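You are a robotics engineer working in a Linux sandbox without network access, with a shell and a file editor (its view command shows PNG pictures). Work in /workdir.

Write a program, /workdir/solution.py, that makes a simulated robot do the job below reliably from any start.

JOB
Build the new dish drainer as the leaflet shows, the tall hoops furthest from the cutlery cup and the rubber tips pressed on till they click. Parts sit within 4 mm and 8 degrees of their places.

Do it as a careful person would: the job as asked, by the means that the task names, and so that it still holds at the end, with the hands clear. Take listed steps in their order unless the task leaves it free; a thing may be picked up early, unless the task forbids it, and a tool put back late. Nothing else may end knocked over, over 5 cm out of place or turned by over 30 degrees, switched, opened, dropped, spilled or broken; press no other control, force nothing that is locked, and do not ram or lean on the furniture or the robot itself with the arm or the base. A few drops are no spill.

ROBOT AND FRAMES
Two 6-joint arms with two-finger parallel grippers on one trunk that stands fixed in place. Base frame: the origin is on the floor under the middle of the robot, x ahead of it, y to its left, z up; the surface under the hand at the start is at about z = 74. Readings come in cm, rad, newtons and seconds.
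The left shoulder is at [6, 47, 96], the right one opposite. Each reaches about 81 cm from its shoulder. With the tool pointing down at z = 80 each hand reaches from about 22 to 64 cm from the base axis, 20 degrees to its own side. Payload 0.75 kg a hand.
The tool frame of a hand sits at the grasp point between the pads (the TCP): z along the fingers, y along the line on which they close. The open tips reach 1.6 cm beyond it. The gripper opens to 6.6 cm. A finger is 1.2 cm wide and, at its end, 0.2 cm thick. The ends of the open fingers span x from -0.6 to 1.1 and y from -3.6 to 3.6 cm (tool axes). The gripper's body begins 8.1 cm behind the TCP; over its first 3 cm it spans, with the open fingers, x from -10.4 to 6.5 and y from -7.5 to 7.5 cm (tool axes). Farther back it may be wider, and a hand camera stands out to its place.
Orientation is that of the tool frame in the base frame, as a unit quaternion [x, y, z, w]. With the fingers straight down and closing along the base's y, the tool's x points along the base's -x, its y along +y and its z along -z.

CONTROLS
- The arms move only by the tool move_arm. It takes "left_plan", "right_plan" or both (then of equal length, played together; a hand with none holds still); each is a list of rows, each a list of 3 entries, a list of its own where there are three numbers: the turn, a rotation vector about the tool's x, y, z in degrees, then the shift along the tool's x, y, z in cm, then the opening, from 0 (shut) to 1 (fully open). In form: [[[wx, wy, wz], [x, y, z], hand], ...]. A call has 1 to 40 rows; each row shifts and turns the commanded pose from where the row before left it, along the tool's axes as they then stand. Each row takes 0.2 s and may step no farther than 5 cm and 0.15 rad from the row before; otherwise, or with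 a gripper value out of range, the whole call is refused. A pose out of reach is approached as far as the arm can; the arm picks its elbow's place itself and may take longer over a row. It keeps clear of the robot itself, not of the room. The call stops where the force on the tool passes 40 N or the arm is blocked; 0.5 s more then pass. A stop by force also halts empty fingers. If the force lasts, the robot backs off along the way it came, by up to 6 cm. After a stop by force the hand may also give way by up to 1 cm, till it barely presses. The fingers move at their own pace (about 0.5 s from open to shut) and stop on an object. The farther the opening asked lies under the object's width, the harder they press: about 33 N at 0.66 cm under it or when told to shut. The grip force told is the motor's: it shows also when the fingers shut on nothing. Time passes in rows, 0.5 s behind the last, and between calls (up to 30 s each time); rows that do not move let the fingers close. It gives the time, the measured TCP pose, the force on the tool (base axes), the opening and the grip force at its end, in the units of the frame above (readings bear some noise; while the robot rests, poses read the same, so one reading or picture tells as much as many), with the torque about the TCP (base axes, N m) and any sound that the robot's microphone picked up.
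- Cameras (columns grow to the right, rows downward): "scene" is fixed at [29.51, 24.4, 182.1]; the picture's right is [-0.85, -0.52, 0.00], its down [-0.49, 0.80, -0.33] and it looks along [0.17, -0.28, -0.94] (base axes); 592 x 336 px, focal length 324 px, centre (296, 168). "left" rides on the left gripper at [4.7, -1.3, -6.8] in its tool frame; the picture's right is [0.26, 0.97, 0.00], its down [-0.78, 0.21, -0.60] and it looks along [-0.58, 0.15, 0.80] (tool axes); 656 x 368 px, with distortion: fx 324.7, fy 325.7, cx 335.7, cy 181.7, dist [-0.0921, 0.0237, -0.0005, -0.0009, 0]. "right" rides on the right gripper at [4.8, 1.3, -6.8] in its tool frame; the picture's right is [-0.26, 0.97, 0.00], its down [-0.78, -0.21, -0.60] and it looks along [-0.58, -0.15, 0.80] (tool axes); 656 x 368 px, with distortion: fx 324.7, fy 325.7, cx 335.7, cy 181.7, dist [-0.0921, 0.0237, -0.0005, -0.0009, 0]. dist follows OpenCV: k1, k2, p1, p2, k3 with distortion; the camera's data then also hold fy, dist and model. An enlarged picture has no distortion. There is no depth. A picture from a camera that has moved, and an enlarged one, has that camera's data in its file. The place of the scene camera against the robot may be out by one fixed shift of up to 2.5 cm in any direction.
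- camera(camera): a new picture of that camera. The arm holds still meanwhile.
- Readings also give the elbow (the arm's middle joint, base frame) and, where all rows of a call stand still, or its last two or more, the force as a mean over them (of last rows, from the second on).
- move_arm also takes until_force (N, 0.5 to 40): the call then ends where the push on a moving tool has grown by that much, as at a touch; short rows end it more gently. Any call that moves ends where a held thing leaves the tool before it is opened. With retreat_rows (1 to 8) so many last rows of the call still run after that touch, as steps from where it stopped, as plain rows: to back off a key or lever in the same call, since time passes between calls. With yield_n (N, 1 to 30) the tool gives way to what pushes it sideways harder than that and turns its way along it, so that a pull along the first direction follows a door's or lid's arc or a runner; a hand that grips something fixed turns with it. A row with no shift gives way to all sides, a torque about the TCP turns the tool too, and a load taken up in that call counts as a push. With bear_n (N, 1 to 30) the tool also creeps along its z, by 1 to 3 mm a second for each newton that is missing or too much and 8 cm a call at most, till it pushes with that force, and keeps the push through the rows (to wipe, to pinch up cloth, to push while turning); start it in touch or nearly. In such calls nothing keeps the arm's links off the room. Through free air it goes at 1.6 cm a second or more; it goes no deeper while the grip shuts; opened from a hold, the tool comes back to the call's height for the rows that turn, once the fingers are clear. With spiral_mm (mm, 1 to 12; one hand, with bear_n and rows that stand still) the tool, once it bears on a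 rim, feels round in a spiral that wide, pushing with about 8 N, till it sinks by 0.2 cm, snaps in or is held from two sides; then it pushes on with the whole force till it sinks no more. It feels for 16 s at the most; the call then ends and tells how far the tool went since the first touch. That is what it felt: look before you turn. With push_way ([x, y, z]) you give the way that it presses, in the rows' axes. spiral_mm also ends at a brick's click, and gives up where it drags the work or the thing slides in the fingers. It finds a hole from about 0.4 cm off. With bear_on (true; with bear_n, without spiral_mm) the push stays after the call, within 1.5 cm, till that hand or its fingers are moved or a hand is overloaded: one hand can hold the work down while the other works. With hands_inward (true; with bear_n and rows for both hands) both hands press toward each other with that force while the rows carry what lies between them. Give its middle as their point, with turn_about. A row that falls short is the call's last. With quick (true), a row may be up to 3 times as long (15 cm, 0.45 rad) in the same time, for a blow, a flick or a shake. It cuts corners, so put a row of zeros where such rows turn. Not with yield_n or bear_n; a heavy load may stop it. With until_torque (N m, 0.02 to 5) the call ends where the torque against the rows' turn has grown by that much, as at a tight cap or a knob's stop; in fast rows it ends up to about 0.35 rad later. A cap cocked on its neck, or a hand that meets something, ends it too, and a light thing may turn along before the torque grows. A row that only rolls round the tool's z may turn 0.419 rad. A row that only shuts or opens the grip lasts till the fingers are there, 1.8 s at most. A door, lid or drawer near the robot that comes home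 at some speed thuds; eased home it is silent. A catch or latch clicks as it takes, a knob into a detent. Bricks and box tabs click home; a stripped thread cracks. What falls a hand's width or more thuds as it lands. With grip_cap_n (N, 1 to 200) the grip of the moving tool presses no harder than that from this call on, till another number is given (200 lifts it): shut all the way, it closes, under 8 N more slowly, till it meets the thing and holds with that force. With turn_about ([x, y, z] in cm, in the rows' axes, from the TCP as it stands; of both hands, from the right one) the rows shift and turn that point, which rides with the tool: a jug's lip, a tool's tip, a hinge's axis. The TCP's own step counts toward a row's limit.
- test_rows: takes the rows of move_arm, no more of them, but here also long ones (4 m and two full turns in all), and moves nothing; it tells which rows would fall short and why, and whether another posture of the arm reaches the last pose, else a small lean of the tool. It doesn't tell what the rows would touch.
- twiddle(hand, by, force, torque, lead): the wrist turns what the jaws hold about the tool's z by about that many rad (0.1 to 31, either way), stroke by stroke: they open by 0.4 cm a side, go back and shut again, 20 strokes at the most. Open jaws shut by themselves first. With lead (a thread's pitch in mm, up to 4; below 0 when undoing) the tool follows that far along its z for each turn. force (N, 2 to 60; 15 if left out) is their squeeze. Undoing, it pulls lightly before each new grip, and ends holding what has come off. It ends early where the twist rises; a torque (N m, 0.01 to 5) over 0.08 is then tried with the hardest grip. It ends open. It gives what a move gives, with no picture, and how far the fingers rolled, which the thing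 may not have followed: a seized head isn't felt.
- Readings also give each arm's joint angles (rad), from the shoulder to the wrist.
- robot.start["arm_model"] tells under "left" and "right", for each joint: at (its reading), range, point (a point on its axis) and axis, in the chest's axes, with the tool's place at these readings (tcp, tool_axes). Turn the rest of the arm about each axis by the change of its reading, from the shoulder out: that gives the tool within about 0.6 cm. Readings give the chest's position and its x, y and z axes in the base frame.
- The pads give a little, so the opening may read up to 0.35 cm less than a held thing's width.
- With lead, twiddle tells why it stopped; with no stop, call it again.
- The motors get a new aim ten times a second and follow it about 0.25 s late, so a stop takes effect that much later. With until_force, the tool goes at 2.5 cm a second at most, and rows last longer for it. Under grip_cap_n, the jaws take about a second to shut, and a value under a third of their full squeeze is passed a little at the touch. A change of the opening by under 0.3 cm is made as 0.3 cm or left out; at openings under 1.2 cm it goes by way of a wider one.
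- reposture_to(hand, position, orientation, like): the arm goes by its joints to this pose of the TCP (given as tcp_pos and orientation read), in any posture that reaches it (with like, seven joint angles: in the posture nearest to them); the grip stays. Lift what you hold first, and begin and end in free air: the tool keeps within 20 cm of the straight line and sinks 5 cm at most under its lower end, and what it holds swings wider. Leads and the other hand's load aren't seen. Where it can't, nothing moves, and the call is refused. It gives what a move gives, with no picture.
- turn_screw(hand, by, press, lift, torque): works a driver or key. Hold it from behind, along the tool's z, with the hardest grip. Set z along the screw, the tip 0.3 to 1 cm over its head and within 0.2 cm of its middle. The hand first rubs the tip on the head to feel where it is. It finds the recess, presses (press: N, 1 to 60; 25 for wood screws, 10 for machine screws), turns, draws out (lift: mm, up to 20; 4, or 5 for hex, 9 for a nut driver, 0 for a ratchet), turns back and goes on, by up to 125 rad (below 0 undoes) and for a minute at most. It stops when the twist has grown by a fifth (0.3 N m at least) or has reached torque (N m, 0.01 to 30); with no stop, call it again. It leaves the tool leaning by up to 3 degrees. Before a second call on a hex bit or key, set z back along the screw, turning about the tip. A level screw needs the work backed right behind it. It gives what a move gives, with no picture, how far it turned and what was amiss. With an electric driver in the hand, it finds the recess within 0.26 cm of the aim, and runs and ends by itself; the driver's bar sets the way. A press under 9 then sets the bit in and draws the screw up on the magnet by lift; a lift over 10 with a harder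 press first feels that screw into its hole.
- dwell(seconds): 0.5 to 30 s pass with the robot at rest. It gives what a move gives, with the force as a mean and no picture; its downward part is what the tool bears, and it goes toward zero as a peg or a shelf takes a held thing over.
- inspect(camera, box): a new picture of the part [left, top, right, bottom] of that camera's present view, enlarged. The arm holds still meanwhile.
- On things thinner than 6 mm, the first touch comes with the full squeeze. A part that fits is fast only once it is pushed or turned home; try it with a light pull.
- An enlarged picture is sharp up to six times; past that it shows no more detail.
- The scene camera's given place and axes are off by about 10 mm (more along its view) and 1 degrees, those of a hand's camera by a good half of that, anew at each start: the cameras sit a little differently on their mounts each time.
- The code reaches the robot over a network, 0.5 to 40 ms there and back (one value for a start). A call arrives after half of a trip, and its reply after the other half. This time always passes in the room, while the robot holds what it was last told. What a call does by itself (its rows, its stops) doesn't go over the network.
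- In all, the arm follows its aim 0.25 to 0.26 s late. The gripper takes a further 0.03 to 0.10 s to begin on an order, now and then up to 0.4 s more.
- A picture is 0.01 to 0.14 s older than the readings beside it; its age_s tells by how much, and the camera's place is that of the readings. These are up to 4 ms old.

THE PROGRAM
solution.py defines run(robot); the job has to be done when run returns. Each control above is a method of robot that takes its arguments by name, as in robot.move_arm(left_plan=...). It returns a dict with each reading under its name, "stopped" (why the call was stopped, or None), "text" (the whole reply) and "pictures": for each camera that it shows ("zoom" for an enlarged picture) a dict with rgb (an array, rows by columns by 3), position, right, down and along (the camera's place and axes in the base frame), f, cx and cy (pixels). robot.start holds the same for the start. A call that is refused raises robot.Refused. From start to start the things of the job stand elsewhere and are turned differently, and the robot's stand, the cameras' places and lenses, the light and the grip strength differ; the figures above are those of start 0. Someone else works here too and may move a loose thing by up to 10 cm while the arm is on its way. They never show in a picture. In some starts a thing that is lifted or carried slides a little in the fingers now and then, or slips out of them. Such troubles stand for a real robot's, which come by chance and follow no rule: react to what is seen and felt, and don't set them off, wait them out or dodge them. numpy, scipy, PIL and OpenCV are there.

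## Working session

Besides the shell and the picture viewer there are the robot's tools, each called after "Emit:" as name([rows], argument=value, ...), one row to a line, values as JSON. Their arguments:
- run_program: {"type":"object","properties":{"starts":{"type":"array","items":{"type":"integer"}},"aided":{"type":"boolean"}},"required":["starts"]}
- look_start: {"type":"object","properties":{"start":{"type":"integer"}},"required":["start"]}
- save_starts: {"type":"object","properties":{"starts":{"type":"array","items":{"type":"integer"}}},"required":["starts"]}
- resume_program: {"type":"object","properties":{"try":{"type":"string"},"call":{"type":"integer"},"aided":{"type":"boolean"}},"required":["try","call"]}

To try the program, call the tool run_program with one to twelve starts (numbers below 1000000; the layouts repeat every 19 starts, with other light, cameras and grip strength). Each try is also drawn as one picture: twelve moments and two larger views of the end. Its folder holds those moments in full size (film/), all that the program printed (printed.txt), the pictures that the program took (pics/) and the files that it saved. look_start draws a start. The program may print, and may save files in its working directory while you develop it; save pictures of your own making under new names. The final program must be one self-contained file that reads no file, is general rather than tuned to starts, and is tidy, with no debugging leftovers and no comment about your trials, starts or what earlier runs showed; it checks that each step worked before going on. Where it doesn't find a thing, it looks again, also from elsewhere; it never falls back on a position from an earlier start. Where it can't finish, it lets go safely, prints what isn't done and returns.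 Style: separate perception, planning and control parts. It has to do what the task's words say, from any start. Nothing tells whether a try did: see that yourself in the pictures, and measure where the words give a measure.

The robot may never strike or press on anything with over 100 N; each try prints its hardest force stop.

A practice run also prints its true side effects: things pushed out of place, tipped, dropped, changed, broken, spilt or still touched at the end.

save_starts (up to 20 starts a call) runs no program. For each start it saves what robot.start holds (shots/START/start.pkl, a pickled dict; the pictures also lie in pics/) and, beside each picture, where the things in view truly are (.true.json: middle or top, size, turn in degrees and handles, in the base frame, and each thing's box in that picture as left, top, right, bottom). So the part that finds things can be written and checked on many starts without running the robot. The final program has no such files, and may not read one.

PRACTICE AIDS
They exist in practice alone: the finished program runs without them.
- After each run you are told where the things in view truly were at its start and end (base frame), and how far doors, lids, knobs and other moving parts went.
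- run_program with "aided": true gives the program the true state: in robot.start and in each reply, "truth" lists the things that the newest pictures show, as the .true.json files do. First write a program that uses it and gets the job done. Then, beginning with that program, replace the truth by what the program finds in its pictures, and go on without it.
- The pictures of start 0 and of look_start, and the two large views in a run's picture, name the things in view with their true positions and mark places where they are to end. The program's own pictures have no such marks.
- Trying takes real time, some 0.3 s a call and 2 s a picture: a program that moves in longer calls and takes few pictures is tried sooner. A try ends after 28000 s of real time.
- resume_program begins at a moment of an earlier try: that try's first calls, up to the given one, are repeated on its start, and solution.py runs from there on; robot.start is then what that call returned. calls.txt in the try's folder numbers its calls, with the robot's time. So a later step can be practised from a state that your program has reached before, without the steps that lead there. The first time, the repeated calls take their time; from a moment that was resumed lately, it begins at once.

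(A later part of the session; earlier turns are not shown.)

```bash
cd /workdir && cat src/50_world.py && cat src/90_job.py
```

```text
# ======================================================================================
# Planning: what is where, and free ways through it
# ======================================================================================
ROOMY = 2.4
OVER_THE_TABLE = Body([("deck", block((20, -80, 0), (90, 80, TABLE_Z + 13.5)))])


def travel_cost(start, end):
    return np.sum(abs(end - start) * [1, 1, 1, 0.5, 0.5, 0.3], axis=-1)


class Part:
    """One part of the kit: loose, held by an arm, or placed on the deck or on another part, its carrier."""

    def __init__(self, world, kind, frame):
        self.world, self.kind, self.body = world, kind, kind.body
        self.holder, self.grasp, self.placed, self.carrier = None, None, False, None
        self.relative, self.home, self.mishaps = frame, frame, 0

    @property
    def base(self):
        if self.placed:
            return self.carrier.pose if self.carrier else self.world.deck
        return self.holder.tool if self.holder else np.eye(4)

    @property
    def pose(self):
        return self.base @ self.relative

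    @pose.setter
    def pose(self, frame):
        self.relative = inverse(self.base) @ frame

    def shift_from(self, relative):
        """How far the part has got from this earlier pose against its base."""
        return np.linalg.norm(apply(relative, self.body.marks) - apply(self.relative, self.body.marks), axis=1).max()

    def distance_from(self, arch):
        """How far the part is from the opening of a hoop or handle; zero if it lies in it."""
        points = abs(apply(inverse(arch.pose) @ self.pose, self.body.cloud))
        return np.linalg.norm(np.maximum(points - arch.body.high + (0.6, 0, 0.6), 0), axis=1).min()

    def pass_to(self, holder, grasp=None, seat=None):
        frame = self.pose
        self.holder, self.grasp, self.placed = holder, grasp, seat is not None
        self.carrier = seat.base.part if seat and seat.base else None
        self.pose = frame


class World:
    """The arms, the deck and the parts. Until it is surveyed, anything may stand anywhere on the table."""

    def __init__(self, arms):
        self.arms, self.parts = arms, []
        self.table, self.deck, self.leaflet = TABLE_Z, None, None
        self.surveyed = False

    def held_by(self, arm):
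        return next((part for part in self.parts if part.holder is arm), None)

    def seat_pose(self, seat):
        return (seat.base.part.pose if seat.base else self.deck) @ seat.relative

    def seated(self, seat):
        """Whether the seat's part sits as it should."""
        part = seat.part
        if part.kind is TIP or seat.base and not seat.base.part:
            return True
        error = inverse(self.seat_pose(seat)) @ part.pose
        turn = abs(wrapped(heading(error), np.pi)) if part.kind.turns == 2 else 0
        steepest = 0.05 if part.body.hollow else min(0.39 / part.body.middle[2], 0.115)
        return np.hypot(*error[:2, 3]) < 0.55 and -0.6 < error[2, 3] < 0.34 and turn < 0.1 and lean(error) < steepest

    def berths(self, part):
        """The empty places from which standing parts of this one's kind were taken; its own comes first."""
        homes = [other.home for other in [part, *self.parts] if other.kind is part.kind and not fallen(other.home)]
        return [home for home in homes if all(gap(home, other.pose)[0] > 2 for other in self.parts)]

    def things(self, without=()):
        """The (body, pose) pairs of the parts and the deck's fittings."""
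        parts = [(part.body, part.pose) for part in self.parts
                 if part not in without and not (part.carrier and part.carrier in without)]
        return parts + [(DECK, self.deck)] * (self.deck is not None and DECK not in without)

    def robot_in_view(self, arm, q):
        """What of the robot may show in this arm's camera when it stands at readings q."""
        return [(finger_body(arm.opening), arm.chain.tool(q)), (PLATFORM, np.eye(4)), *arm.partner.shape()]


class Space:
    """What one arm, and the part that it may carry, has to keep clear of."""

    # Room to be left in addition by the three links, the palm, the fingers and a carried part.
    EXTRA = (1.2, 1.2, 0.8, 0.6, 0.0, 0.0)

    def __init__(self, world, arm, without=(), others=None, loaded=True):
        self.arm, self.floor, held = arm, world.table + TRAY_FLOOR, world.held_by(arm)
        self.carried = (held.body, held.relative) if held and loaded else None
        others = arm.partner.shape() if others is None else others
        things = [*world.things([*without, held]), *others, (PLATFORM_EDGE, np.eye(4))]
        self.clouds = [apply(frame, body.cloud) for body, frame in things]
        self.lows = np.array([cloud.min(axis=0) for cloud in self.clouds])
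        self.highs = np.array([cloud.max(axis=0) for cloud in self.clouds])
        solids = [(body, np.eye(4)) for body in [PLATFORM, TRUNK] + [OVER_THE_TABLE] * (not world.surveyed)]
        anchor = world.deck if world.leaflet is None else world.leaflet
        solids += [(DECK_PLATE, world.deck), (LEAFLET, anchor)] * (anchor is not None)
        self.solids = [(body, inverse(frame)) for body, frame in solids]
        if anchor is None:
            # Walls may stand close beside the shoulders, though not where the arm is now.
            across = np.vstack([apply(frame, body.corners) for body, frame in arm.shape()[1:]])[:, 1]
            self.walls = min(-57, across.min() - ROOMY), max(57, across.max() + ROOMY)
        else:
            self.walls = np.clip(anchor[1, 3] + np.array([-60, 60]), [-62, 57], [-57, 62])

    def clearance(self, q, opening, enough=ROOMY):
        things = self.arm.shape(q, opening)
        if self.carried:
            things.append((self.carried[0], things[-1][1] @ self.carried[1]))
        placed = [apply(frame, body.corners) for body, frame in things]
        folded = 3 * (things[1][0].distances(apply(inverse(things[1][1]), placed[3])).min() - 0.4)
        ends, across = np.vstack(placed[2:]), np.vstack(placed[1:])[:, 1]
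        spare = np.repeat(np.subtract(0.7, 2 * np.array(self.EXTRA[2:len(placed)])), list(map(len, placed[2:])))
        least = min(enough, folded, (ends[:, 2] - self.floor + spare).min(),
                    across.min() - self.walls[0], self.walls[1] - across.max(),
                    *((body.distances(apply(back, ends)) + spare).min() for body, back in self.solids))
        for (body, frame), corners, extra in zip(things, placed, self.EXTRA):
            near = np.all((self.lows < corners.max(axis=0) + least + extra)
                          & (self.highs > corners.min(axis=0) - least - extra), axis=1)
            if least > 0 and near.any():
                points = np.vstack([self.clouds[k] for k in np.nonzero(near)[0]])
                least = body.clearance(frame, points, least + extra) - extra
        return least

    def roomy(self, q, opening):
        return self.clearance(q, opening) > ROOMY - 0.01

    def way_out(self, tool, direction, opening, least=0.0, most=17.0):
        """The nearest pose in this direction that is roomy, or else the roomiest that can be reached along it."""
        chain, best = self.arm.chain, (-np.inf, tool)
        last = chain.reach(tool)
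        tightest = min(self.clearance(last, opening), 0.6) - 0.4
        for distance in np.arange(least, most + 0.1):
            there = shifted(tool, direction * distance)
            q = chain.reach(there)
            if chain.room(q) < min(chain.room(last), -0.03) or abs(q - last).max() > 0.8:
                break
            last, clearance = q, self.clearance(q, opening)
            if clearance > best[0] - 0.02:
                best = (clearance, there)
            if not tightest < clearance < ROOMY - 0.01:
                break
        return best[1]


class Route:
    """A way through a space. It keeps about as clear as its ends are; where an end is tight, it soon gains room."""

    def __init__(self, space, start, end, opening):
        self.space, self.ends, self.opening = space, np.array([start, end]), opening
        self.margins = np.array([0.85 * space.clearance(q, opening) - 0.05 for q in self.ends])
        self.wanted = max(self.margins.min(), 0.5)

    @staticmethod
    def _sweep(start, end):
        """About how far the hand goes between these readings."""
        return np.sum(abs(end - start) * [60, 60, 50, 25, 30, 13], axis=-1)

    def _free(self, q, wanted):
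        need = min(wanted, *self.margins + 0.1 * self._sweep(self.ends, q))
        return self.space.clearance(q, self.opening, need + 0.01) >= need

    def _passable(self, start, end, travelled=False):
        wanted = max(self.wanted * (0.6 if travelled else 1), 0.5)
        count = int(self._sweep(start, end) / max(1.7 * wanted, 1.2)) + 1
        shares = sorted(np.arange(1, count + 1) / count, key=lambda share: abs(share - 0.5))
        return all(self._free(start + (end - start) * share, wanted) for share in shares)

    def _shortened(self, path):
        """The waypoints after the first, without those that can be skipped."""
        k = next(k for k in range(len(path) - 1, 0, -1) if k == 1 or self._passable(path[0], path[k]))
        return [path[k]] + (self._shortened(path[k:]) if k + 1 < len(path) else [])

    def waypoints(self, trail):
        """The straight way if it is free. Otherwise ways are grown from both ends till they meet; the first of them
        leads back along the trail by which the arm came."""
        if self._passable(*self.ends):
            return [self.ends[1]]
        random, trees = np.random.default_rng(0), [[[end]] for end in self.ends]
        for q in itertools.takewhile(lambda q: self._passable(trees[0][-1][-1], q, True), reversed(trail)):
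            trees[0].append([*trees[0][-1], q])
        for attempt in range(500):
            own, other = trees[attempt % 2], trees[1 - attempt % 2]
            branch = own[random.integers(len(own))]
            q = branch[-1] + random.normal(size=6) * [0.2, 0.15, 0.25, 0.15, 0.25, 0.2] * min(attempt / 20, 1)
            q += random.uniform(0, 0.3) * (other[0][0] - branch[-1]) - random.uniform(0, 0.25) * np.eye(6)[1]
            if self.space.arm.chain.room(q) > 0 and self._free(q, self.wanted) and self._passable(branch[-1], q):
                own.append([*branch, q])
                nearest = min(other, key=lambda twig: travel_cost(q, twig[-1]))
                if self._passable(q, nearest[-1]):
                    path = own[-1] + nearest[::-1]
                    return self._shortened(path[::-1] if attempt % 2 else path)
        return None
# ======================================================================================
# The job
# ======================================================================================
class Job:
    """Fills the seats one by one, and puts right what goes wrong on the way."""

    PATIENCE = 20

    def __init__(self, robot):
        self.world = World(both_arms(robot))
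        self.mover = Mover(self.world)
        self.inspector = Inspector(self.world, self.mover)
        self.handler = Handler(self.world, self.mover, self.inspector)
        self.seats, self.urgent = leaflet_steps(), None
        # A fit to a useless picture may end in a ValueError.
        self.failures = (Trouble, robot.Refused, ValueError)

    def missing(self):
        wanted = collections.Counter(seat.kind for seat in self.seats)
        return wanted - collections.Counter(part.kind for part in self.world.parts)

    def free_arms(self):
        return [arm for arm in self.world.arms.values() if not self.world.held_by(arm)]

    def nearest_arm(self, place):
        return min(self.free_arms(), key=lambda arm: np.linalg.norm(arm.chain.shoulder - place))

    def look_over(self, middle, reach, kinds, upright):
        """Takes the missing parts of these kinds that are within reach of middle into the world."""
        world = self.world
        arms = [self.nearest_arm(np.r_[middle, world.table])] if abs(middle[1]) > 12 else self.free_arms()
        search = self.inspector.seek(arms, np.r_[middle - reach, world.table], np.r_[middle + reach, world.table + 14])
        for kind in kinds if search else []:
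            if count := self.missing()[kind]:
                world.parts += [Part(world, kind, frame) for frame in search.find(kind, count, world.things(), upright)]

    def survey(self, hint=None):
        """Finds all missing parts: on their trays, round the hinted place, or anywhere on the table."""
        world, known = self.world, list(self.world.parts)
        for wider in (0, 4, 8):
            for place, kinds in TRAYS:
                if sum(self.missing()[kind] for kind in kinds) > (hint is not None and not wider):
                    self.look_over(apply(world.leaflet, [*place, 0])[:2], np.array([20, 17]) + wider, kinds, True)
            if self.missing() and hint is not None:
                self.look_over(hint[:2], np.array([13, 13]) + wider, self.missing(), False)
        for place in itertools.product((0, -25, 25, -48, 48), (-8, 12)):
            if self.missing():
                self.look_over(apply(world.leaflet, [*place, 0])[:2], np.array([17, 17]), self.missing(), False)
        if self.missing():
            raise Trouble("not found: " + ", ".join(kind.name for kind in self.missing()))
        world.surveyed = True
        for part in world.parts:
            if part not in known and (part.kind is TIP and hint is not None or part.kind is POST and fallen(part.pose)):
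                self.inspector.which_way_round(self.nearest_arm(part.pose[:3, 3]), part)

    def find_anew(self, part):
        """Searches for a lost part. If no hand had it, its neighbours may have been moved as well."""
        world, hint = self.world, apply(part.pose, part.body.middle)
        gone = [other for other in world.parts if other is part or other.carrier is part
                or not (part.holder or part.placed or other.holder or other.placed)]
        world.parts = [other for other in world.parts if other not in gone]
        for seat in self.seats:
            seat.part = None if seat.part in gone else seat.part
        try:
            self.clear_hands()
        finally:
            world.surveyed = False
        self.take_stock(hint)

    def take_stock(self, hint=None):
        self.clear_hands()
        self.inspector.deck(self.nearest_arm(self.world.deck[:3, 3]))
        self.survey(hint)

    def clear_hands(self):
        for arm in self.world.arms.values():
            if not self.world.held_by(arm) and arm.jaws == 0:
                arm.set_jaws(arm.opening + 1.25)
            self.mover.withdraw(arm)

    def recover(self, part, lost):
        """After a mishap with this part: gets the hands clear and finds out where the part is."""
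        part.mishaps += 1
        if part.holder:
            part.holder.feel()
            if part.holder.emptied:
                return self.find_anew(part)
            if lost and not self.inspector.near_hand(part):
                self.handler.put_away(part)
        if lost and not part.holder:
            return self.find_anew(part)
        self.clear_hands()
        if not part.holder:
            self.inspector.at_rest(self.nearest_arm(part.pose[:3, 3]), part)
        elif part.kind is TIP:
            # A tip that has turned in the fingers would not stand the press.
            self.inspector.in_hand(part)
            if part.shift_from(inverse(part.grasp.frame)) > 0.45:
                self.handler.put_away(part)

    def choose(self, seat):
        """The part to go on with, and the best plan for it. A part in a hand comes first, then a stray one in reach,
        unless that has long resisted: the others may be in its way."""
        world, best = self.world, NO_PLAN
        loose = [part for part in world.parts if part.kind is seat.kind and not part.placed]
        loose = sorted([part for part in loose if part.holder] or loose, key=lambda part: part.pose[0, 3])
        strays = [part for part in loose if part.mishaps < 5
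                  and (fallen(part.pose) or abs(apply(inverse(world.deck), part.pose[:3, 3])[0]) < 18)]
        chosen = min(strays or loose, key=lambda part: part.mishaps)
        for candidates in (strays, [part for part in loose if part not in strays]):
            for part in [] if best.way else candidates:
                plan = Planner(world, part, world.seat_pose(seat)).plan(best.cost - 0.3)
                if plan.cost < best.cost - 0.3:
                    best, chosen = plan, part
        return chosen, best

    def advance(self, seat, part, plan):
        """Does the next step toward filling a seat or, with no seat, toward setting the part down."""
        if part.holder and (not plan.way or part.mishaps % 7 == 6):
            self.handler.put_away(part)
            raise Trouble(f"the {part.kind.name} has to be taken up anew")
        if not plan.way:
            raise Trouble(f"no way was found to bring the {part.kind.name} to its place")
        if not part.holder:
            self.handler.pick(part, plan.first)
        elif plan.way == "pass":
            self.handler.hand_over(part, plan.second)
        elif plan.way == "rest" or not seat:
            self.handler.set_down(part, plan.second)
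            self.inspector.at_rest(plan.second.arm.partner if seat else plan.second.arm, part)
        else:
            self.handler.insert(part, seat, plan.second)
            self.urgent = None

    def hindrance(self, part, reach):
        """The seat of the nearest hoop or handle that stands over a fallen part, or within reach of it."""
        arches = [seat for seat in self.seats if seat.part and seat.kind in (HANDLE, TALL_HOOP, LOW_HOOP)
                  and seat.part.mishaps < 4 and self.world.berths(seat.part) and part.distance_from(seat.part) <= reach]
        return min(arches, key=lambda seat: part.distance_from(seat.part), default=None)

    def take_out(self, seat):
        """Takes a part out of its seat again, and stands it on its tray."""
        part, berth = seat.part, self.world.berths(seat.part)[0]
        plan = Planner(self.world, part, berth).plan(roundabout=False)
        if plan.way:
            seat.vacate()
        self.advance(None, part, plan)
        part.home = berth
        self.inspector.in_hand(part)
        for _ in range(2):
            if part.holder:
                self.advance(None, part, Planner(self.world, part, berth).plan(roundabout=False))

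    def attempt(self, action, part=None):
        """Does something, with this part or with none, and recovers if it goes wrong."""
        for _ in range(4):
            try:
                return action()
            except self.failures as trouble:
                print(f"Looking again, as {trouble}.")
                lost = isinstance(trouble, Lost) and trouble.part in self.world.parts
                part = trouble.part if lost else part
                action = functools.partial(self.recover, part, lost) if part in self.world.parts else self.take_stock
        raise Trouble("one mishap followed another")

    def empty_seat(self):
        """The first empty seat that suits what a hand holds, or the urgent kind. A part that sits badly is loose."""
        for seat in self.seats:
            if seat.part and not self.world.seated(seat):
                print(f"The {seat.kind.name} does not sit right.")
                seat.part.mishaps += 1
                seat.vacate()
        first = [part.kind for part in self.world.parts if part.holder] or [self.urgent]
        empty = [seat for seat in self.seats if not seat.part and (not seat.base or seat.base.part)]
        return min(empty, key=lambda seat: seat.kind not in first, default=None)

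    def overreach(self, seat):
        """How far to draw the deck in, if this seat is far for the right hand. It always stays near its first place."""
        world = self.world
        beyond = np.linalg.norm(world.seat_pose(seat)[:2, 3] - world.arms["right"].chain.shoulder[:2]) - 65.5
        allowed = 3.5 - gap(world.deck, world.leaflet)[0]
        return min(beyond + 2, allowed) if beyond > 0 and allowed > 1 and len(self.free_arms()) == 2 else 0

    def draw_near(self, distance):
        self.handler.draw_deck(hold_on_deck(self.world, self.world.arms["right"]), distance)

    def build(self):
        steps = collections.Counter()
        while seat := self.empty_seat():
            steps[seat] += 1
            if steps[seat] > self.PATIENCE:
                raise Trouble(f"the {seat.kind.name} would not go in")
            if spare := next((part for part in self.world.parts if part.holder and part.kind is not seat.kind), None):
                self.attempt(functools.partial(self.handler.put_away, spare), spare)
                continue
            if self.missing():
                self.attempt(self.survey)
            part, plan = self.choose(seat)
            too_far = seat.kind is DISH or not (plan.way or fallen(part.pose))
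            if fallen(part.pose) and not part.holder and (hindrance := self.hindrance(part, 0 if plan.way else 4)):
                self.urgent = part.kind
                self.attempt(functools.partial(self.take_out, hindrance), hindrance.part)
            elif too_far and steps[seat] % 4 and (distance := self.overreach(seat)):
                self.attempt(functools.partial(self.draw_near, distance))
            else:
                self.attempt(functools.partial(self.advance, seat, part, plan), part)

    def check(self):
        """Looks at all parts once more, and tells whether they sit as they should."""
        for part in self.inspector.overview([seat.part for seat in self.seats]):
            self.inspector.at_rest(self.nearest_arm(part.pose[:3, 3]), part)
        return not self.empty_seat()

    def complete(self):
        for _ in range(4):
            self.build()
            if self.attempt(self.check):
                return
        raise Trouble("not all parts stay in their places")

    def park(self):
        """Takes the arms aside, in two rounds, as one may be in the other's way."""
        for arm in 2 * list(self.world.arms.values()):
            with contextlib.suppress(*self.failures):
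                self.mover.park(arm)

    def leave(self):
        """Puts down what the hands hold, and takes them out of the way."""
        for part in [part for part in self.world.parts if part.holder]:
            with contextlib.suppress(*self.failures):
                self.handler.put_away(part)
        self.park()

    def run(self):
        try:
            self.park()
            self.inspector.calibrate()
            self.complete()
            print("The drainer is built.")
        except self.failures as trouble:
            undone = collections.Counter(seat.kind.name for seat in self.seats if not seat.part)
            print(f"Gave up: {trouble}. Not put in:", ", ".join(f"{name} ({count})" for name, count in undone.items()))
        finally:
            self.leave()


def run(robot):
    Job(robot).run()
```

```bash
cd /workdir && cat src/20_kit.py src/25_robot_shape.py && cat dev/vw.py | head -80 && ls runs/063_start131/*.pkl | head -50
```

```text
# ======================================================================================
# The kit. The deck's x runs along it toward the cup; each part has its origin at its foot.
# ======================================================================================
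TABLE_Z = 74.0
TRAY_FLOOR, DECK_FLOOR = 0.4, 1.4
HOOP_PITCH, HOOP_SPAN, HANDLE_SPAN = 2.6, 9.0, 11.0
SOCKETS = np.array(
    [[-12.5 + HOOP_PITCH * i, -4.0 + s * HOOP_SPAN / 2, 2.9, 0.335, 0.7] for i in range(8) for s in (-1, 1)]
    + [[16.0 * end, s * HANDLE_SPAN / 2, 2.9, 0.335, 0.7] for end in (-1, 1) for s in (-1, 1)]
    + [[-10.98 + 7.495 * i, 8.18, 3.0, 0.75, 1.1] for i in range(3)])


def arch(span, height, corner):
    """The pieces of a wire bent into two legs and a bar."""
    side = [[span / 2, 0, 0]] + [[span / 2 - corner * (1 - np.cos(a)), 0, height - corner * (1 - np.sin(a))]
                                 for a in np.linspace(0, np.pi / 2, 5)]
    line = np.array(side + [[-x, y, z] for x, y, z in side[::-1]])
    return [("black", rod(a, b, 0.275)) for a, b in zip(line, line[1:])]


# Turns: how many turns about its upright axis leave a part alike. Depth: how far it goes into its place.
# Stands: whether it may be set down on the table.
Kind = collections.namedtuple("Kind", "name turns depth stands body")
HANDLE = Kind("handle", 2, 1.6, False,
              Body(arch(HANDLE_SPAN, 5.15, 1.0) + [("beech", rod([-4.17, 0, 5.15], [4.17, 0, 5.15], 0.8, 24))]))
TALL_HOOP = Kind("tall hoop", 2, 1.6, False, Body(arch(HOOP_SPAN, 9.5, 2.0)))
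LOW_HOOP = Kind("low hoop", 2, 1.6, False, Body(arch(HOOP_SPAN, 6.0, 2.0)))
POST = Kind("post", 24, 1.6, False, Body(
    [("beech", lathe([(0.68, 0), (0.68, 11.0)])), ("beech", lathe([(0.43, 11.0), (0.43, 12.05)]))], turned=True))
TIP = Kind("tip", 24, 1.1, True, Body([("teal", lathe([(0.93, 0), (0.93, 1.62), (0.62, 2.0)]))], turned=True))
DISH = Kind("sponge dish", 2, 0.9, True, Body([("black", tub([(6.95, 5.5, 0), (7.0, 5.6, 2.52)], 0.62))], hollow=True))
CUP = Kind("cup", 2, 1.2, True, Body([("black", tub([(10.95, 5.5, 0), (11.0, 5.6, 7.85)], 0.62))], hollow=True))
DIVIDER = Kind("divider", 2, 7.6, False, Body([("teal", np.vstack(
    [block((-x, -0.18, z), (x, 0.18, z)) for x, z in [(2.4, 0), (2.4, 7.65), (1.54, 9.62), (1.25, 9.82)]]))]))
CUP_SEAT, DISH_SEAT = (11.03, -4.5), (11.03, 6.8)
# The near wall of the cup's frame, by which the deck can be taken.
LEDGE = Kind("deck", 2, 0.0, False, Body([("deck", block((-2.8, -0.16, 0), (2.8, 0.16, 1.2)))]))
LEDGE_PLACE = pose(None, [CUP_SEAT[0], CUP_SEAT[1] - 5.71, DECK_FLOOR])


def frame_walls(seat, length, top):
    half = np.array([3.18, length / 2])
    return [("deck", block((*(seat + low), DECK_FLOOR), (*(seat + high), top)))
            for side in (-1, 1) for way in np.eye(2)
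            for low, high in [(-half * (1 - way) + side * way * (half - 0.33), half * (1 - way) + side * way * half)]]


DECK = Body([("deck", lathe([(r, DECK_FLOOR), (r, 3.0)], 12) + [u, v, 0]) for u, v, _, _, r in SOCKETS]
            + frame_walls(CUP_SEAT, 11.75, 2.6) + frame_walls(DISH_SEAT, 7.7, 2.25))
HOLES = Body([("hole", lathe([(r, z)]) + [u, v, 0]) for u, v, z, r, _ in SOCKETS])
DECK_PLATE = Body([("deck", block((-17.5, -12, 0), (17.5, 12, DECK_FLOOR)))])
LEAFLET = Body([("deck", np.vstack([block((-27, 14, 0), (27, 45, 0)), block((-27, 24, 32), (27, 45, 32))]))])

# Where the trays are looked for first: their middles against the deck, and what they should hold.
TRAYS = [((-34, -2.5), [HANDLE, TALL_HOOP, LOW_HOOP]), ((31, -2), [CUP, DISH, DIVIDER, POST, TIP])]


def holder_height(kind):
    """How much of a part's foot is hidden by what keeps it upright on its tray."""
    return 0.0 if kind.stands else 1.7


class Seat:
    """The place of one part, on the deck or on the part in another seat."""

    def __init__(self, kind, position, turn=np.pi / 2, base=None):
        self.kind, self.base, self.relative = kind, base, pose(rot_z(turn), position)
        self.part = None

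    def vacate(self):
        """From now on, the seat's part counts as loose."""
        self.part.pass_to(None)
        self.part = None


def leaflet_steps():
    """All seats, in the order in which they are filled."""
    handles = [Seat(HANDLE, [u, 0, DECK_FLOOR]) for u in SOCKETS[16:20:2, 0]]
    hoops = [Seat(TALL_HOOP if k < 4 else LOW_HOOP, [u, -4.0, DECK_FLOOR]) for k, u in enumerate(SOCKETS[:16:2, 0])]
    posts = [Seat(POST, [u, v, DECK_FLOOR]) for u, v in SOCKETS[[21, 20, 22], :2]]
    tips = [Seat(TIP, [0, 0, 11.0], base=post) for post in posts]
    dish, cup = Seat(DISH, [*DISH_SEAT, DECK_FLOOR]), Seat(CUP, [*CUP_SEAT, DECK_FLOOR])
    return [*handles, *hoops, *posts, *tips, dish, cup, Seat(DIVIDER, [0, 0, 0.42], base=cup)]
# ======================================================================================
# The robot's own shape
# ======================================================================================
# A finger's cross-sections: tool z, from x, to x, inner and outer face beyond the half opening.
FINGER = [(1.75, -0.45, 0.85, 0.0, 0.22), (-4.8, -3.15, 2.2, 0.55, 2.9), (-7.2, -2.4, 2.0, 0.6, 2.9)]
LINKS = [Body([("robot", block((-8, -4, -4), (4, 4, 33)))], 2.0),
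         Body([("robot", block((-3, -4, -3), (3, 4, 32.5)))], 2.0),
         Body([("robot", block((-3, -3.5, -2.5), (4.5, 3.5, 7)))], 1.5)]


@functools.cache
def palm_body(hand):
    side = SIDE[hand]
    blocks = [((-3.1, -7.6, -9.8), (1.9, 7.6, -7.1)), ((-4.1, -2.4, -13.8), (3.0, 2.4, -8.4)),
              ((-12.5, -2.8, -14.5), (-4.0, 2.8, -9.3)), ((1.8, -0.2 * side, -9.4), (6.5, 2.8 * side, -6.8))]
    return Body([("robot", block(*corners)) for corners in blocks], 1.0)


@functools.cache
def _finger_body(tenths):
    pieces = []
    for side in (-1, 1):
        rings = [block((x0, side * (tenths / 20 + inner), z), (x1, side * (tenths / 20 + outer), z))
                 for z, x0, x1, inner, outer in FINGER]
        hump = block((1.5, rings[1][0, 1], -5.6), (2.7, rings[1][2, 1], -3.4))
        pieces += [np.vstack(rings), np.vstack([rings[1], hump])]
    return Body([("robot", corners) for corners in pieces], 0.5)


def finger_body(opening):
    return _finger_body(int(round(opening * 10)))


PLATFORM = Body([("robot", block((-25, -60, 60), (18, 60, 83.3)))]
                + [("robot", block((-4, y - 7, 83), (13, y + 7, 101))) for y in (-47, 47)])
PLATFORM_EDGE = Body([("robot", block((17, -60, 82), (18.8, 60, 84.1)))], 1.0)
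TRUNK = Body([("robot", block((-40, -22, 60), (8, 22, 200)))])


def arm_things(hand, chain, q, opening):
    """The (body, pose) pairs of an arm at these readings, from the upper arm to the fingers."""
    tool = chain.tool(q)
    return [*zip(LINKS, chain.frames(q + chain.error[:6])), (palm_body(hand), tool), (finger_body(opening), tool)]
import sys,pickle; sys.path.insert(0,'/workdir/dev')
from core import *
np.set_printoptions(precision=2,suppress=True,linewidth=200)
def load(run):
    d=pickle.load(open(f'/workdir/runs/{run}/data.pkl','rb'))
    for it in d['items']: it['view'].gray=it['view'].rgb.astype(np.float32).mean(2)
    return d
def sheet(ims,n=2,sc=1,out='/workdir/view/t.png',labels=None,gamma=1):
    o=[]
    for k,im in enumerate(ims):
        im=np.ascontiguousarray(im[:,:,::-1]) if im.ndim==3 else cv2.cvtColor(im.astype(np.uint8),cv2.COLOR_GRAY2BGR)
        if gamma!=1: im=(255*(im/255.)**gamma).astype(np.uint8)
        if sc!=1: im=cv2.resize(im,None,fx=sc,fy=sc,interpolation=cv2.INTER_AREA if sc<1 else cv2.INTER_CUBIC)
        cv2.putText(im,str(labels[k] if labels else k),(3,14),0,.5,(0,255,255),1); o.append(im)
    h=max(i.shape[0] for i in o); w=max(i.shape[1] for i in o)
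    o=[cv2.copyMakeBorder(i,0,h-i.shape[0],0,w-i.shape[1],0) for i in o]
    while len(o)%n: o.append(np.zeros_like(o[0]))
    cv2.imwrite(out,np.vstack([np.hstack(o[j:j+n]) for j in range(0,len(o),n)]))
def ortho(v,F,a,b,step=.02,grid=1):
    """resample the x-y plane of frame F; x right, y up; ticks each grid cm"""
    xs,ys=np.meshgrid(np.arange(a[0],a[1],step),np.arange(b[1],b[0],-step))
    im=sample(v.rgb,v.project(apply(F,np.stack([xs,ys,0*xs],-1)))).copy()
    for x in np.arange(np.ceil(a[0]/grid)*grid,a[1],grid):
        c=int(round((x-a[0])/step)); cv2.putText(im,'%g'%x,(c-6,im.shape[0]-4),0,.35,(255,0,0),1)
        for y in np.arange(np.ceil(b[0]/grid)*grid,b[1],grid):
            r=int(round((b[1]-y)/step)); cv2.drawMarker(im,(c,r),(255,0,0),0,3)
    for y in np.arange(np.ceil(b[0]/grid)*grid,b[1],grid): cv2.putText(im,'%g'%y,(1,int((b[1]-y)/step)+3),0,.35,(255,0,0),1)
    return im
def hit(v,px,z=None,plane=None):
    d=v.pose[:3,:3]@np.r_[(np.array(px)-v.centre)/v.focal,1]; o=v.pose[:3,3]
    n,c=(Z,z) if plane is None else plane
    return o+d*(c-o@n)/(d@n)
def draw(f,gamma=1):
    ims=[]; k=0
    for o in f.outlines:
        im=o.view.rgb.copy()
        for p in o.pixels:
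            ok=f.matched[k] if hasattr(f,'matched') and k<len(f.matched) else 0
            cv2.circle(im,tuple(int(round(a)) for a in p),1,(0,255,0) if ok else (255,0,0),-1); k+=1
        ims.append(im)
    return ims
import core
class _U(pickle.Unpickler):
    def find_class(s,m,n): return Exception if n=='Refused' else super().find_class(m,n)
    def persistent_load(s,k): return None if k=='robot' else eval(k,vars(core))
def unp(f): return _U(open(f if f[0]=='/' else '/workdir/runs/'+f,'rb')).load()
def why(space,q,opening):
    """which term limits the clearance"""
    things=space.arm.shape(q,opening)
    if space.carried: things.append((space.carried[0],things[-1][1]@space.carried[1]))
    placed=[apply(f,b.corners) for b,f in things]; out={}
    out['self']=things[1][0].distances(apply(inverse(things[1][1]),placed[3])).min()
    ac=np.vstack(placed[1:])[:,1]; out['wall']=min(ac.min()-space.walls[0],space.walls[1]-ac.max())
    for k,(p,e) in enumerate(zip(placed,space.EXTRA)):
        if k>=2:
            out['floor%d'%k]=p[:,2].min()-space.floor+.7-2*e
            for j,(b,back) in enumerate(space.solids): out['solid%d_%d'%(j,k)]=b.distances(apply(back,p)).min()+.7-2*e
        for j,c in enumerate(space.clouds): out['link%d_thing%d/%d'%(k,j,len(space.clouds))]=things[k][0].clearance(things[k][1],c,9)-e
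    return {k:round(float(v),2) for k,v in sorted(out.items(),key=lambda kv:kv[1])[:3]}
runs/063_start131/fit_057.pkl
runs/063_start131/moves.pkl
runs/063_start131/search_029.pkl
runs/063_start131/search_040.pkl
runs/063_start131/search_041.pkl
runs/063_start131/search_042.pkl
runs/063_start131/search_043.pkl
runs/063_start131/search_044.pkl
runs/063_start131/search_045.pkl
runs/063_start131/search_046.pkl
runs/063_start131/search_047.pkl
runs/063_start131/search_048.pkl
runs/063_start131/search_049.pkl
runs/063_start131/search_050.pkl
runs/063_start131/search_051.pkl
runs/063_start131/search_060.pkl
runs/063_start131/search_061.pkl
runs/063_start131/search_062.pkl
runs/063_start131/search_063.pkl
runs/063_start131/search_064.pkl
runs/063_start131/search_065.pkl
runs/063_start131/search_066.pkl
runs/063_start131/search_086.pkl
runs/063_start131/way_068.pkl
runs/063_start131/way_070.pkl
runs/063_start131/way_072.pkl
```

```bash
cd /workdir && cat dev/hook.py && cat dev/s_drop2.py
```

```text
# ---------------- development hook (never part of the final file) ----------------
import os, time, pickle, traceback, re, sys
np.set_printoptions(precision=2, suppress=True, linewidth=200)
_L = dict(depth=0, calls=0, clock=0.0, pic=0, t0=time.time(), truth={})
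def LOG(*a):
    with open('log.txt', 'a') as f: print('%4d %4.0f ' % (_L['calls'], _L['clock']) + ' ' * _L['depth'], *a, file=f)
def _pz(T): return '[%.2f %.2f %.2f h%.0f l%.1f]' % (*T[:3, 3], np.degrees(heading(T)), np.degrees(lean(T)))
def _d(o):
    if isinstance(o, Part): return o.kind.name + _pz(o.pose)
    if isinstance(o, Arm): return o.hand
    if isinstance(o, Seat): return 'seat ' + o.kind.name
    if isinstance(o, Hold):
        g = o.grasp.frame
        return '%s(%.1f,%.1f,%.1f p%d l%d c%.1f)' % (o.arm.hand[0], *apply(g, [.15, 0, .6]), np.degrees(np.arccos(np.clip(-g[2, 2], -1, 1))), np.degrees(np.arcsin(min(1, abs(g[2, 1])))), o.cost)
    if isinstance(o, Plan): return 'plan %.1f %s %s %s' % (o.cost, _d(o.first), o.way, _d(o.second)) if o.way else 'noplan'
    if isinstance(o, Fit): return 'fit q%.2f n%d v%d d%.3f step %s %s' % (o.quality, o.count, len(o.views), o.doubt, np.degrees(o.step[:3]).round(1), o.step[3:].round(2))
    if isinstance(o, (float, np.floating)): return '%.2f' % o
    if isinstance(o, (bool, np.bool_, int, str)): return str(o)
    if type(o) is tuple: return ' '.join(map(_d, o))
    return ''
class _Robot:
    def __init__(s, r): s.r = r; s.start = r.start; s.Refused = r.Refused
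    def __getattr__(s, n):
        def call(**k):
            _L['calls'] += 1
            try: o = getattr(s.r, n)(**k)
            except s.Refused as e:
                LOG('REFUSED', n, str(e)[:200]); raise
            _L['clock'] = o.get('clock', _L['clock']); _L['last'] = o
            odd = [l for l in o['text'].split('\n') if l.strip() and not re.match(r'stops so far|(left|right)_|clock|chest|Picture|picture|(left|right) joints allow', l)]
            odd = [l for l in odd if l not in _L.setdefault('plain', set())]
            if n in ('camera', 'inspect'): odd = []
            if odd or o['stopped']: LOG('!!', n, o['stopped'], ' | '.join(odd)[:260], [o.get(h + '_joint angles') for h in HANDS] if o['stopped'] or 'leant' in o['text'] else '')
            for t in o.get('truth') or []: _L['truth'].setdefault(t['name'], []).append(t)
            return o
        return call
def _draw(f):
    ims = []; k = 0
    for o in getattr(f, 'outlines', []):
        im = (255 * (o.view.rgb / 255.) ** .65).astype(np.uint8)
        for p in o.pixels:
            ok = f.matched[k] if hasattr(f, 'matched') and k < len(f.matched) else 0
            cv2.circle(im, tuple(int(round(a)) for a in p), 1, (0, 255, 0) if ok else (255, 0, 0), -1); k += 1
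        ims.append(cv2.resize(im, (492, 276), interpolation=cv2.INTER_AREA))
    return ims
def _save(ims, name):
    if not ims: return ''
    os.makedirs('dbg', exist_ok=True); _L['pic'] += 1; n = '%03d_%s' % (_L['pic'], name)
    cv2.imwrite('dbg/' + n + '.jpg', np.hstack(ims)[:, :, ::-1], [cv2.IMWRITE_JPEG_QUALITY, 80]); return n
def _wrap(cls, name, pre=True):
    f = getattr(cls, name)
    def g(self, *a, **k):
        head = ' '.join(x for x in map(_d, a) if x)
        if pre: LOG('>', name, head)
        _L['depth'] += 1; _L['fit'] = None
        try: r = f(self, *a, **k)
        except Trouble as e:
            _L['depth'] -= 1; LOG('X', name, e, _fitinfo(name, True)); raise
        _L['depth'] -= 1
        after = ' '.join(_d(x) for x in a if isinstance(x, Part))
        if isinstance(r, Fit): _L['fit'] = r
        info = _fitinfo(name, r is None and name == 'measure')
        if not pre: LOG('=', name, head if not after else after, '->', _d(r) if not isinstance(r, Fit) else '', info)
        return r
    setattr(cls, name, g)
def _fitinfo(name, bad):
    f = _L.get('fit'); _L['fit'] = None
    if f is None or name not in ('measure', 'glance'): return ''
    if bad or f.quality < CFG.get('keep', 0.5) or CFG.get('keeptips') and f.subject.body is TIP.body and f.subject.floor == 0:
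        pickle.dump((f.views, f.subject), open('fit_%03d.pkl' % (_L['pic'] + 1), 'wb'))
    return _d(f) + ' ' + _save(_draw(f), name)
_fi = Fit.__init__
def _fi2(s, *a, **k): _fi(s, *a, **k); _L['fit'] = s
Fit.__init__ = _fi2
for c, names in [(Handler, 'pick hand_over set_down insert draw_deck put_away'), (Inspector, 'calibrate'), (Job, 'survey recover find_anew check take_out')]:
    for n in names.split(): _wrap(c, n)
for c, names in [(Inspector, 'measure glance deck _deck_anew in_hand at_rest near_hand'), (Job, 'choose'), (Arm, 'settle'), (Handler, '_line_up _lower _press _tip_in'), (Mover, 'park')]:
    for n in names.split(): _wrap(c, n, False)
_lw = Handler._lower
def _lw2(s, part, goal):
    r = _lw(s, part, goal)
    LOG('LOWERED', part.kind.name, r, '%.2f %.2f' % s._offset(part, goal))
    if not r and CFG.get('diag'):
        try:
            told = apply(part.pose, part.body.feet) - apply(goal, part.body.feet)
            f = None
            if f:
                seen = apply(f.pose, part.body.feet) - apply(goal, part.body.feet)
                LOG('DIAG told', told[[0, -1]].round(2).tolist(), 'seen', seen[[0, -1]].round(2).tolist(), 'lean %.1f %.1f' % (np.degrees(lean(part.pose)), np.degrees(lean(f.pose))))
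            o = part.holder.partner; v = o.camera.zoom(apply(goal, block(part.body.low - 1, np.r_[part.body.high[:2] + 1, 3])), o.q)
            LOG(_save([(255 * (v.rgb / 255.) ** .55).astype(np.uint8)], 'feet'))
        except Trouble as e: LOG('DIAG failed', e)
    return r
Handler._lower = _lw2
_ti = Handler._line_up
def _ti2(s, part, goal):
    if part.body.hollow: LOG('CORNER', goal[:2, 2].round(2))
    return _ti(s, part, goal)
Handler._line_up = _ti2
_gl = Arm.glide
def _gl2(s, tool, speed=6.0, *a):
    _gl(s, tool, speed, *a)
    if speed in (2, 2.4) and CFG.get('slow'): LOG('slow miss', (s.tool - tool)[:3, 3].round(2), 'turn %.1f' % np.degrees(gap(s.tool, tool)[1]))
Arm.glide = _gl2
_ww = Inspector.which_way_round
def _ww2(s, arm, part):
    fits = []; f0 = s._fit
    s._fit = lambda *a: fits.append(f0(*a)) or fits[-1]
    before = _pz(part.pose)
    try: _ww(s, arm, part)
    finally: del s._fit
    fits = fits[-2 - part.kind.stands:]
    pickle.dump((fits[0].views, fits[0].subject), open('way_%03d.pkl' % (_L['pic'] + 1), 'wb'))
    LOG('PRINT WAY', part.kind.name, before, '->', _pz(part.pose), *['%.2f' % f.quality for f in fits], _save(_draw(fits[0])[:3] + _draw(fits[1])[:3], 'way'))
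Inspector.which_way_round = _ww2
_ho = Sights.held_out
def _ho2(s, arm):
    r = _ho(s, arm); LOG('HELD OUT', len(r)); return r
Sights.held_out = _ho2
_se = World.seated
def _se2(s, seat):
    if seat.base and not seat.base.part: return _se(s, seat)
    p = seat.part; g = s.seat_pose(seat); r = inverse(g) @ p.pose
    if getattr(p, '_shown', None) is p.relative: return _se(s, seat)
    p._shown = p.relative
    LOG('SEATED', p.kind.name, (apply(r, p.body.middle) - p.body.middle).round(2), 'lean %.1f' % np.degrees(lean(r)), 'turn %.1f' % np.degrees(wrapped(heading(r), np.pi)) if p.kind.turns == 2 else '')
    return _se(s, seat)
World.seated = _se2
_sj = Arm.set_jaws
def _sj2(s, o):
    _sj(s, o)
    if o == 0: LOG('gripped', s.hand, s.opening)
Arm.set_jaws = _sj2
_be = Arm.bear
def _be2(s, q, f, *a):
    _be(s, q, f, *a)
    if f: LOG('bear', f, 'off', (s.tool[:3, 3] - s.chain.tool(q)[:3, 3]).round(2), 'F', s.reply[s.hand + '_contact_force'], 'turn %.1f' % np.degrees(gap(s.tool, s.chain.tool(q))[1]))
Arm.bear = _be2
_ca = Calibration.add
def _ca2(s, v, m):
    r = _ca(s, v, m); _L.setdefault('cal', []).append(int(r)); _L['calobj'] = s; return r
Calibration.add = _ca2
_sf = Search.find
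def _sf2(s, kind, most, things, upright):
    r = _sf(s, kind, most, things, upright)
    ims = []
    for v in s.views:
        im = (255 * (v.rgb / 255.) ** .65).astype(np.uint8)
        for T in r:
            for _, px in hulls(v, kind.body, T): cv2.polylines(im, [px.round().astype(np.int32)], True, (0, 255, 0))
        ims.append(cv2.resize(im, (492, 276), interpolation=cv2.INTER_AREA))
    bad = len(r) < most
    if (bad or not upright) and CFG.get('keepsearch'): pickle.dump((s.views, s.low, kind.name, things), open('search_%03d.pkl' % (_L['pic'] + 1), 'wb'))
    LOG('find', kind.name, len(r), 'of', most, *map(_pz, r), _save(ims, 'find') if bad or not upright else '')
    return r
Search.find = _sf2
class _Stop(BaseException): pass
class _P(pickle.Pickler):
    def persistent_id(s, o):
        if isinstance(o, _Robot): return 'robot'
        for k, v in globals().items():
            if o is v and isinstance(v, (Kind, Body)): return k
        if isinstance(o, Body):
            for k, v in globals().items():
                if isinstance(v, Kind) and v.body is o: return k + '.body'
        if isinstance(o, type) and o.__name__ in globals() and globals()[o.__name__] is o and o.__module__ == __name__: return o.__name__
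class _U(pickle.Unpickler):
    def persistent_load(s, k): return _L['robot'] if k == 'robot' else eval(k)
class pickle_:
    loads = staticmethod(pickle.loads)
    @staticmethod
    def dump(o, f): _P(f).dump(o); f.close()
_pk = pickle; pickle = pickle_
_ch = Job.choose
def _ch2(s, seat):
    k = s.seats.index(seat)
    if k >= CFG.get('stop', 99): raise _Stop()
    if k != _L.get('seat'):
        _L['seat'] = k
        if k == 0 and 'calobj' in _L:
            LOG('cal', ''.join(map(str, _L['cal'])), 'table %.2f' % s.world.table, _pz(s.world.deck), *[np.degrees(a.chain.error[:6]).round(1) for a in s.world.arms.values()])
        os.makedirs('state', exist_ok=True); pickle.dump(s, open('state/%02d_%d.pkl' % (k, _L['calls']), 'wb'))
        LOG('==== seat', k, seat.kind.name, 'real %.0f' % (time.time() - _L['t0']))
    return _ch(s, seat)
Job.choose = _ch2
_fo = Arm.follow
def _fo2(s, path, *a, **k):
    q0, t0, a0 = s.q, s.trim.copy(), s.aim
    try: _fo(s, path, *a, **k)
    except Trouble:
        LOG('FOLLOW FAILED', s.hand, 'from', q0, 'aim', a0, 'path', np.array(path)[[0, -1]].round(2).tolist(), len(path), 'at', s.q); raise
    _L.setdefault('moves', []).append((s.hand, len(path), k.get('learn', 0), q0, path[-1], s.aim, s.q, s.way.copy(), t0, s.chain.load(s.q), s.chain.jacobian(s.q)))
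Arm.follow = _fo2
_print = print
def print(*a, **k):
    if 'file' in k: return _print(*a, **k)
    LOG('PRINT', *a)
    if CFG.get('print'): _print(*a)
_run = run
def run(robot):
    robot = _L['robot'] = _Robot(robot)
    try:
        if CFG.get('states'): CFG['state'] = CFG['states'][int(os.getcwd().split('start')[-1])]
        if CFG.get('state'):
            job = _U(open(CFG['state'], 'rb')).load(); _L['calls'] = int(CFG['state'].split('_')[-1][:-4])
            job.urgent = None
            for p in job.world.parts: p.home = getattr(p, 'home', p.pose)
            for h, a in job.world.arms.items(): a.partner = job.world.arms[OTHER[h]]; a.trail = getattr(a, 'trail', collections.deque(maxlen=8))
            if 'script' in CFG: CFG['script'](job)
            else: job.complete(); job.leave()
        elif 'script' in CFG: CFG['script'](Job(robot))
        else: _run(robot)
    except _Stop: pass
    except Exception:
        LOG(traceback.format_exc()); _print(traceback.format_exc()[-300:])
    pickle.dump(_L.get('moves'), open('moves.pkl', 'wb'))
    import resource; LOG('END real %.0f cpu %.0f mb %.0f' % (time.time() - _L['t0'], time.process_time(), resource.getrusage(0).ru_maxrss / 1024))
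# lets parts go on their way to a really half-built deck, to try the recovery
_N = int(os.getcwd().split('start')[-1]); _R = np.random.default_rng(_N + CFG.get('seed', 0))
_L['todo'] = list(_R.choice(CFG['seats'], CFG['drops'], replace=False))
def _drop(s):
    _L['drop'] = None
    LOG('PRINT DROP at', s.tool[:3, 3].round(1))
    z = [0, 0, 0]; wide = min((s.gripped + 1.0) / 6.6, 1)
    s.robot.move_arm(**{s.hand + '_plan': [[z, z, wide]] * 4})
    s.robot.move_arm(**{s.hand + '_plan': [[z, z, 0.0]] * 2})
    s.read(s.robot.dwell(seconds=0.5)); s.way[:], s.aim, s.in_step = 0, s.q, False
    raise Trouble('injected drop')
_pl = Arm._play
def _pl2(s, rows):
    d = _L.get('drop')
    if d and d[0] is s and s.gripped:
        if d[1] < len(rows):
            if d[1]: _pl(s, rows[:d[1]])
            _drop(s)
        d[1] -= len(rows)
    _pl(s, rows)
Arm._play = _pl2
_lu = Handler._line_up
def _lu2(s, part, goal):
    if _L.get('drop'): _drop(part.holder)
    return _lu(s, part, goal)
Handler._line_up = _lu2
_in = Handler.insert
def _in2(s, part, seat, hold):
    if _L.get('seat') in _L['todo']:
        _L['todo'].remove(_L['seat']); _L['drop'] = [part.holder, int(_R.integers(*CFG['rows']))]
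    return _in(s, part, seat, hold)
Handler.insert = _in2
```

```bash
cd /workdir && grep -h -n "find " runs/063_start131/log.txt | tail -32 | cut -c1-170; ls runs/*/search_*.pkl | wc -l; nproc; free -g | head -2; df -h /workdir | tail -1
```

```text
12:  97  222   find low hoop 4 of 4 [47.96 20.77 74.41 h173 l0.5] [32.67 22.68 74.38 h173 l0.2] [49.02 29.31 74.44 h173 l0.3] [33.73 31.18 74.39 h-7 l0.4] 
13: 109  251   find cup 1 of 1 [38.81 -35.82 74.32 h3 l0.3] 
14: 109  251   find sponge dish 1 of 1 [35.99 -48.01 74.22 h-177 l0.6] 
15: 109  251   find divider 1 of 1 [45.04 -47.44 74.36 h-87 l0.3] 
16: 109  251   find post 3 of 3 [51.61 -44.08 74.37 h47 l0.2] [51.00 -33.13 74.38 h49 l0.1] [51.27 -38.60 74.37 h-134 l0.1] 
17: 109  251   find tip 3 of 3 [27.52 -39.94 74.32 h14 l0.1] [27.21 -34.43 74.33 h25 l0.2] [27.81 -45.45 74.30 h116 l0.2] 
159: 394  817     find tall hoop 1 of 1 [40.73 0.60 75.44 h24 l5.4] 029_find
210: 510 1030     find low hoop 0 of 1 040_find
211: 522 1060     find low hoop 0 of 1 041_find
212: 534 1081     find low hoop 0 of 1 042_find
213: 547 1109     find low hoop 0 of 1 043_find
214: 559 1131     find low hoop 0 of 1 044_find
215: 571 1156     find low hoop 0 of 1 045_find
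216: 584 1191     find low hoop 0 of 1 046_find
217: 596 1218     find low hoop 0 of 1 047_find
218: 609 1251     find low hoop 0 of 1 048_find
219: 621 1276     find low hoop 0 of 1 049_find
220: 634 1317     find low hoop 0 of 1 050_find
221: 646 1345     find low hoop 1 of 1 [32.55 22.64 69.89 h173 l2.9] 051_find
257: 744 1521     find low hoop 2 of 3 [49.02 29.30 74.39 h173 l0.5] [33.73 31.29 74.37 h-7 l0.2] 060_find
258: 756 1549     find cup 1 of 1 [38.84 -35.78 74.33 h-176 l0.6] 
259: 756 1549     find sponge dish 1 of 1 [35.98 -47.94 74.30 h-177 l0.7] 
260: 756 1549     find divider 1 of 1 [45.03 -47.49 74.36 h93 l0.3] 
261: 756 1549     find post 3 of 3 [51.59 -44.08 74.38 h44 l0.1] [51.30 -38.58 74.36 h-123 l0.3] [51.00 -33.10 74.38 h45 l0.4] 
262: 756 1549     find tip 3 of 3 [27.52 -39.92 74.33 h124 l0.1] [27.22 -34.45 74.33 h135 l0.2] [27.81 -45.39 74.34 h13 l0.3] 
263: 768 1574     find low hoop 0 of 1 061_find
264: 780 1603     find low hoop 0 of 1 062_find
265: 792 1625     find low hoop 0 of 1 063_find
266: 804 1652     find low hoop 0 of 1 064_find
267: 816 1676     find low hoop 0 of 1 065_find
268: 828 1703     find low hoop 1 of 1 [37.72 -5.22 75.36 h175 l11.9] 066_find
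348: 995 2018     find low hoop 1 of 1 [34.48 -32.82 76.85 h-177 l115.8] 086_find
670
2
               total        used        free      shared  buff/cache   available
Mem:               3           0           3           0           0           3
/dev/vda        252G   41G   41G  50% /
```

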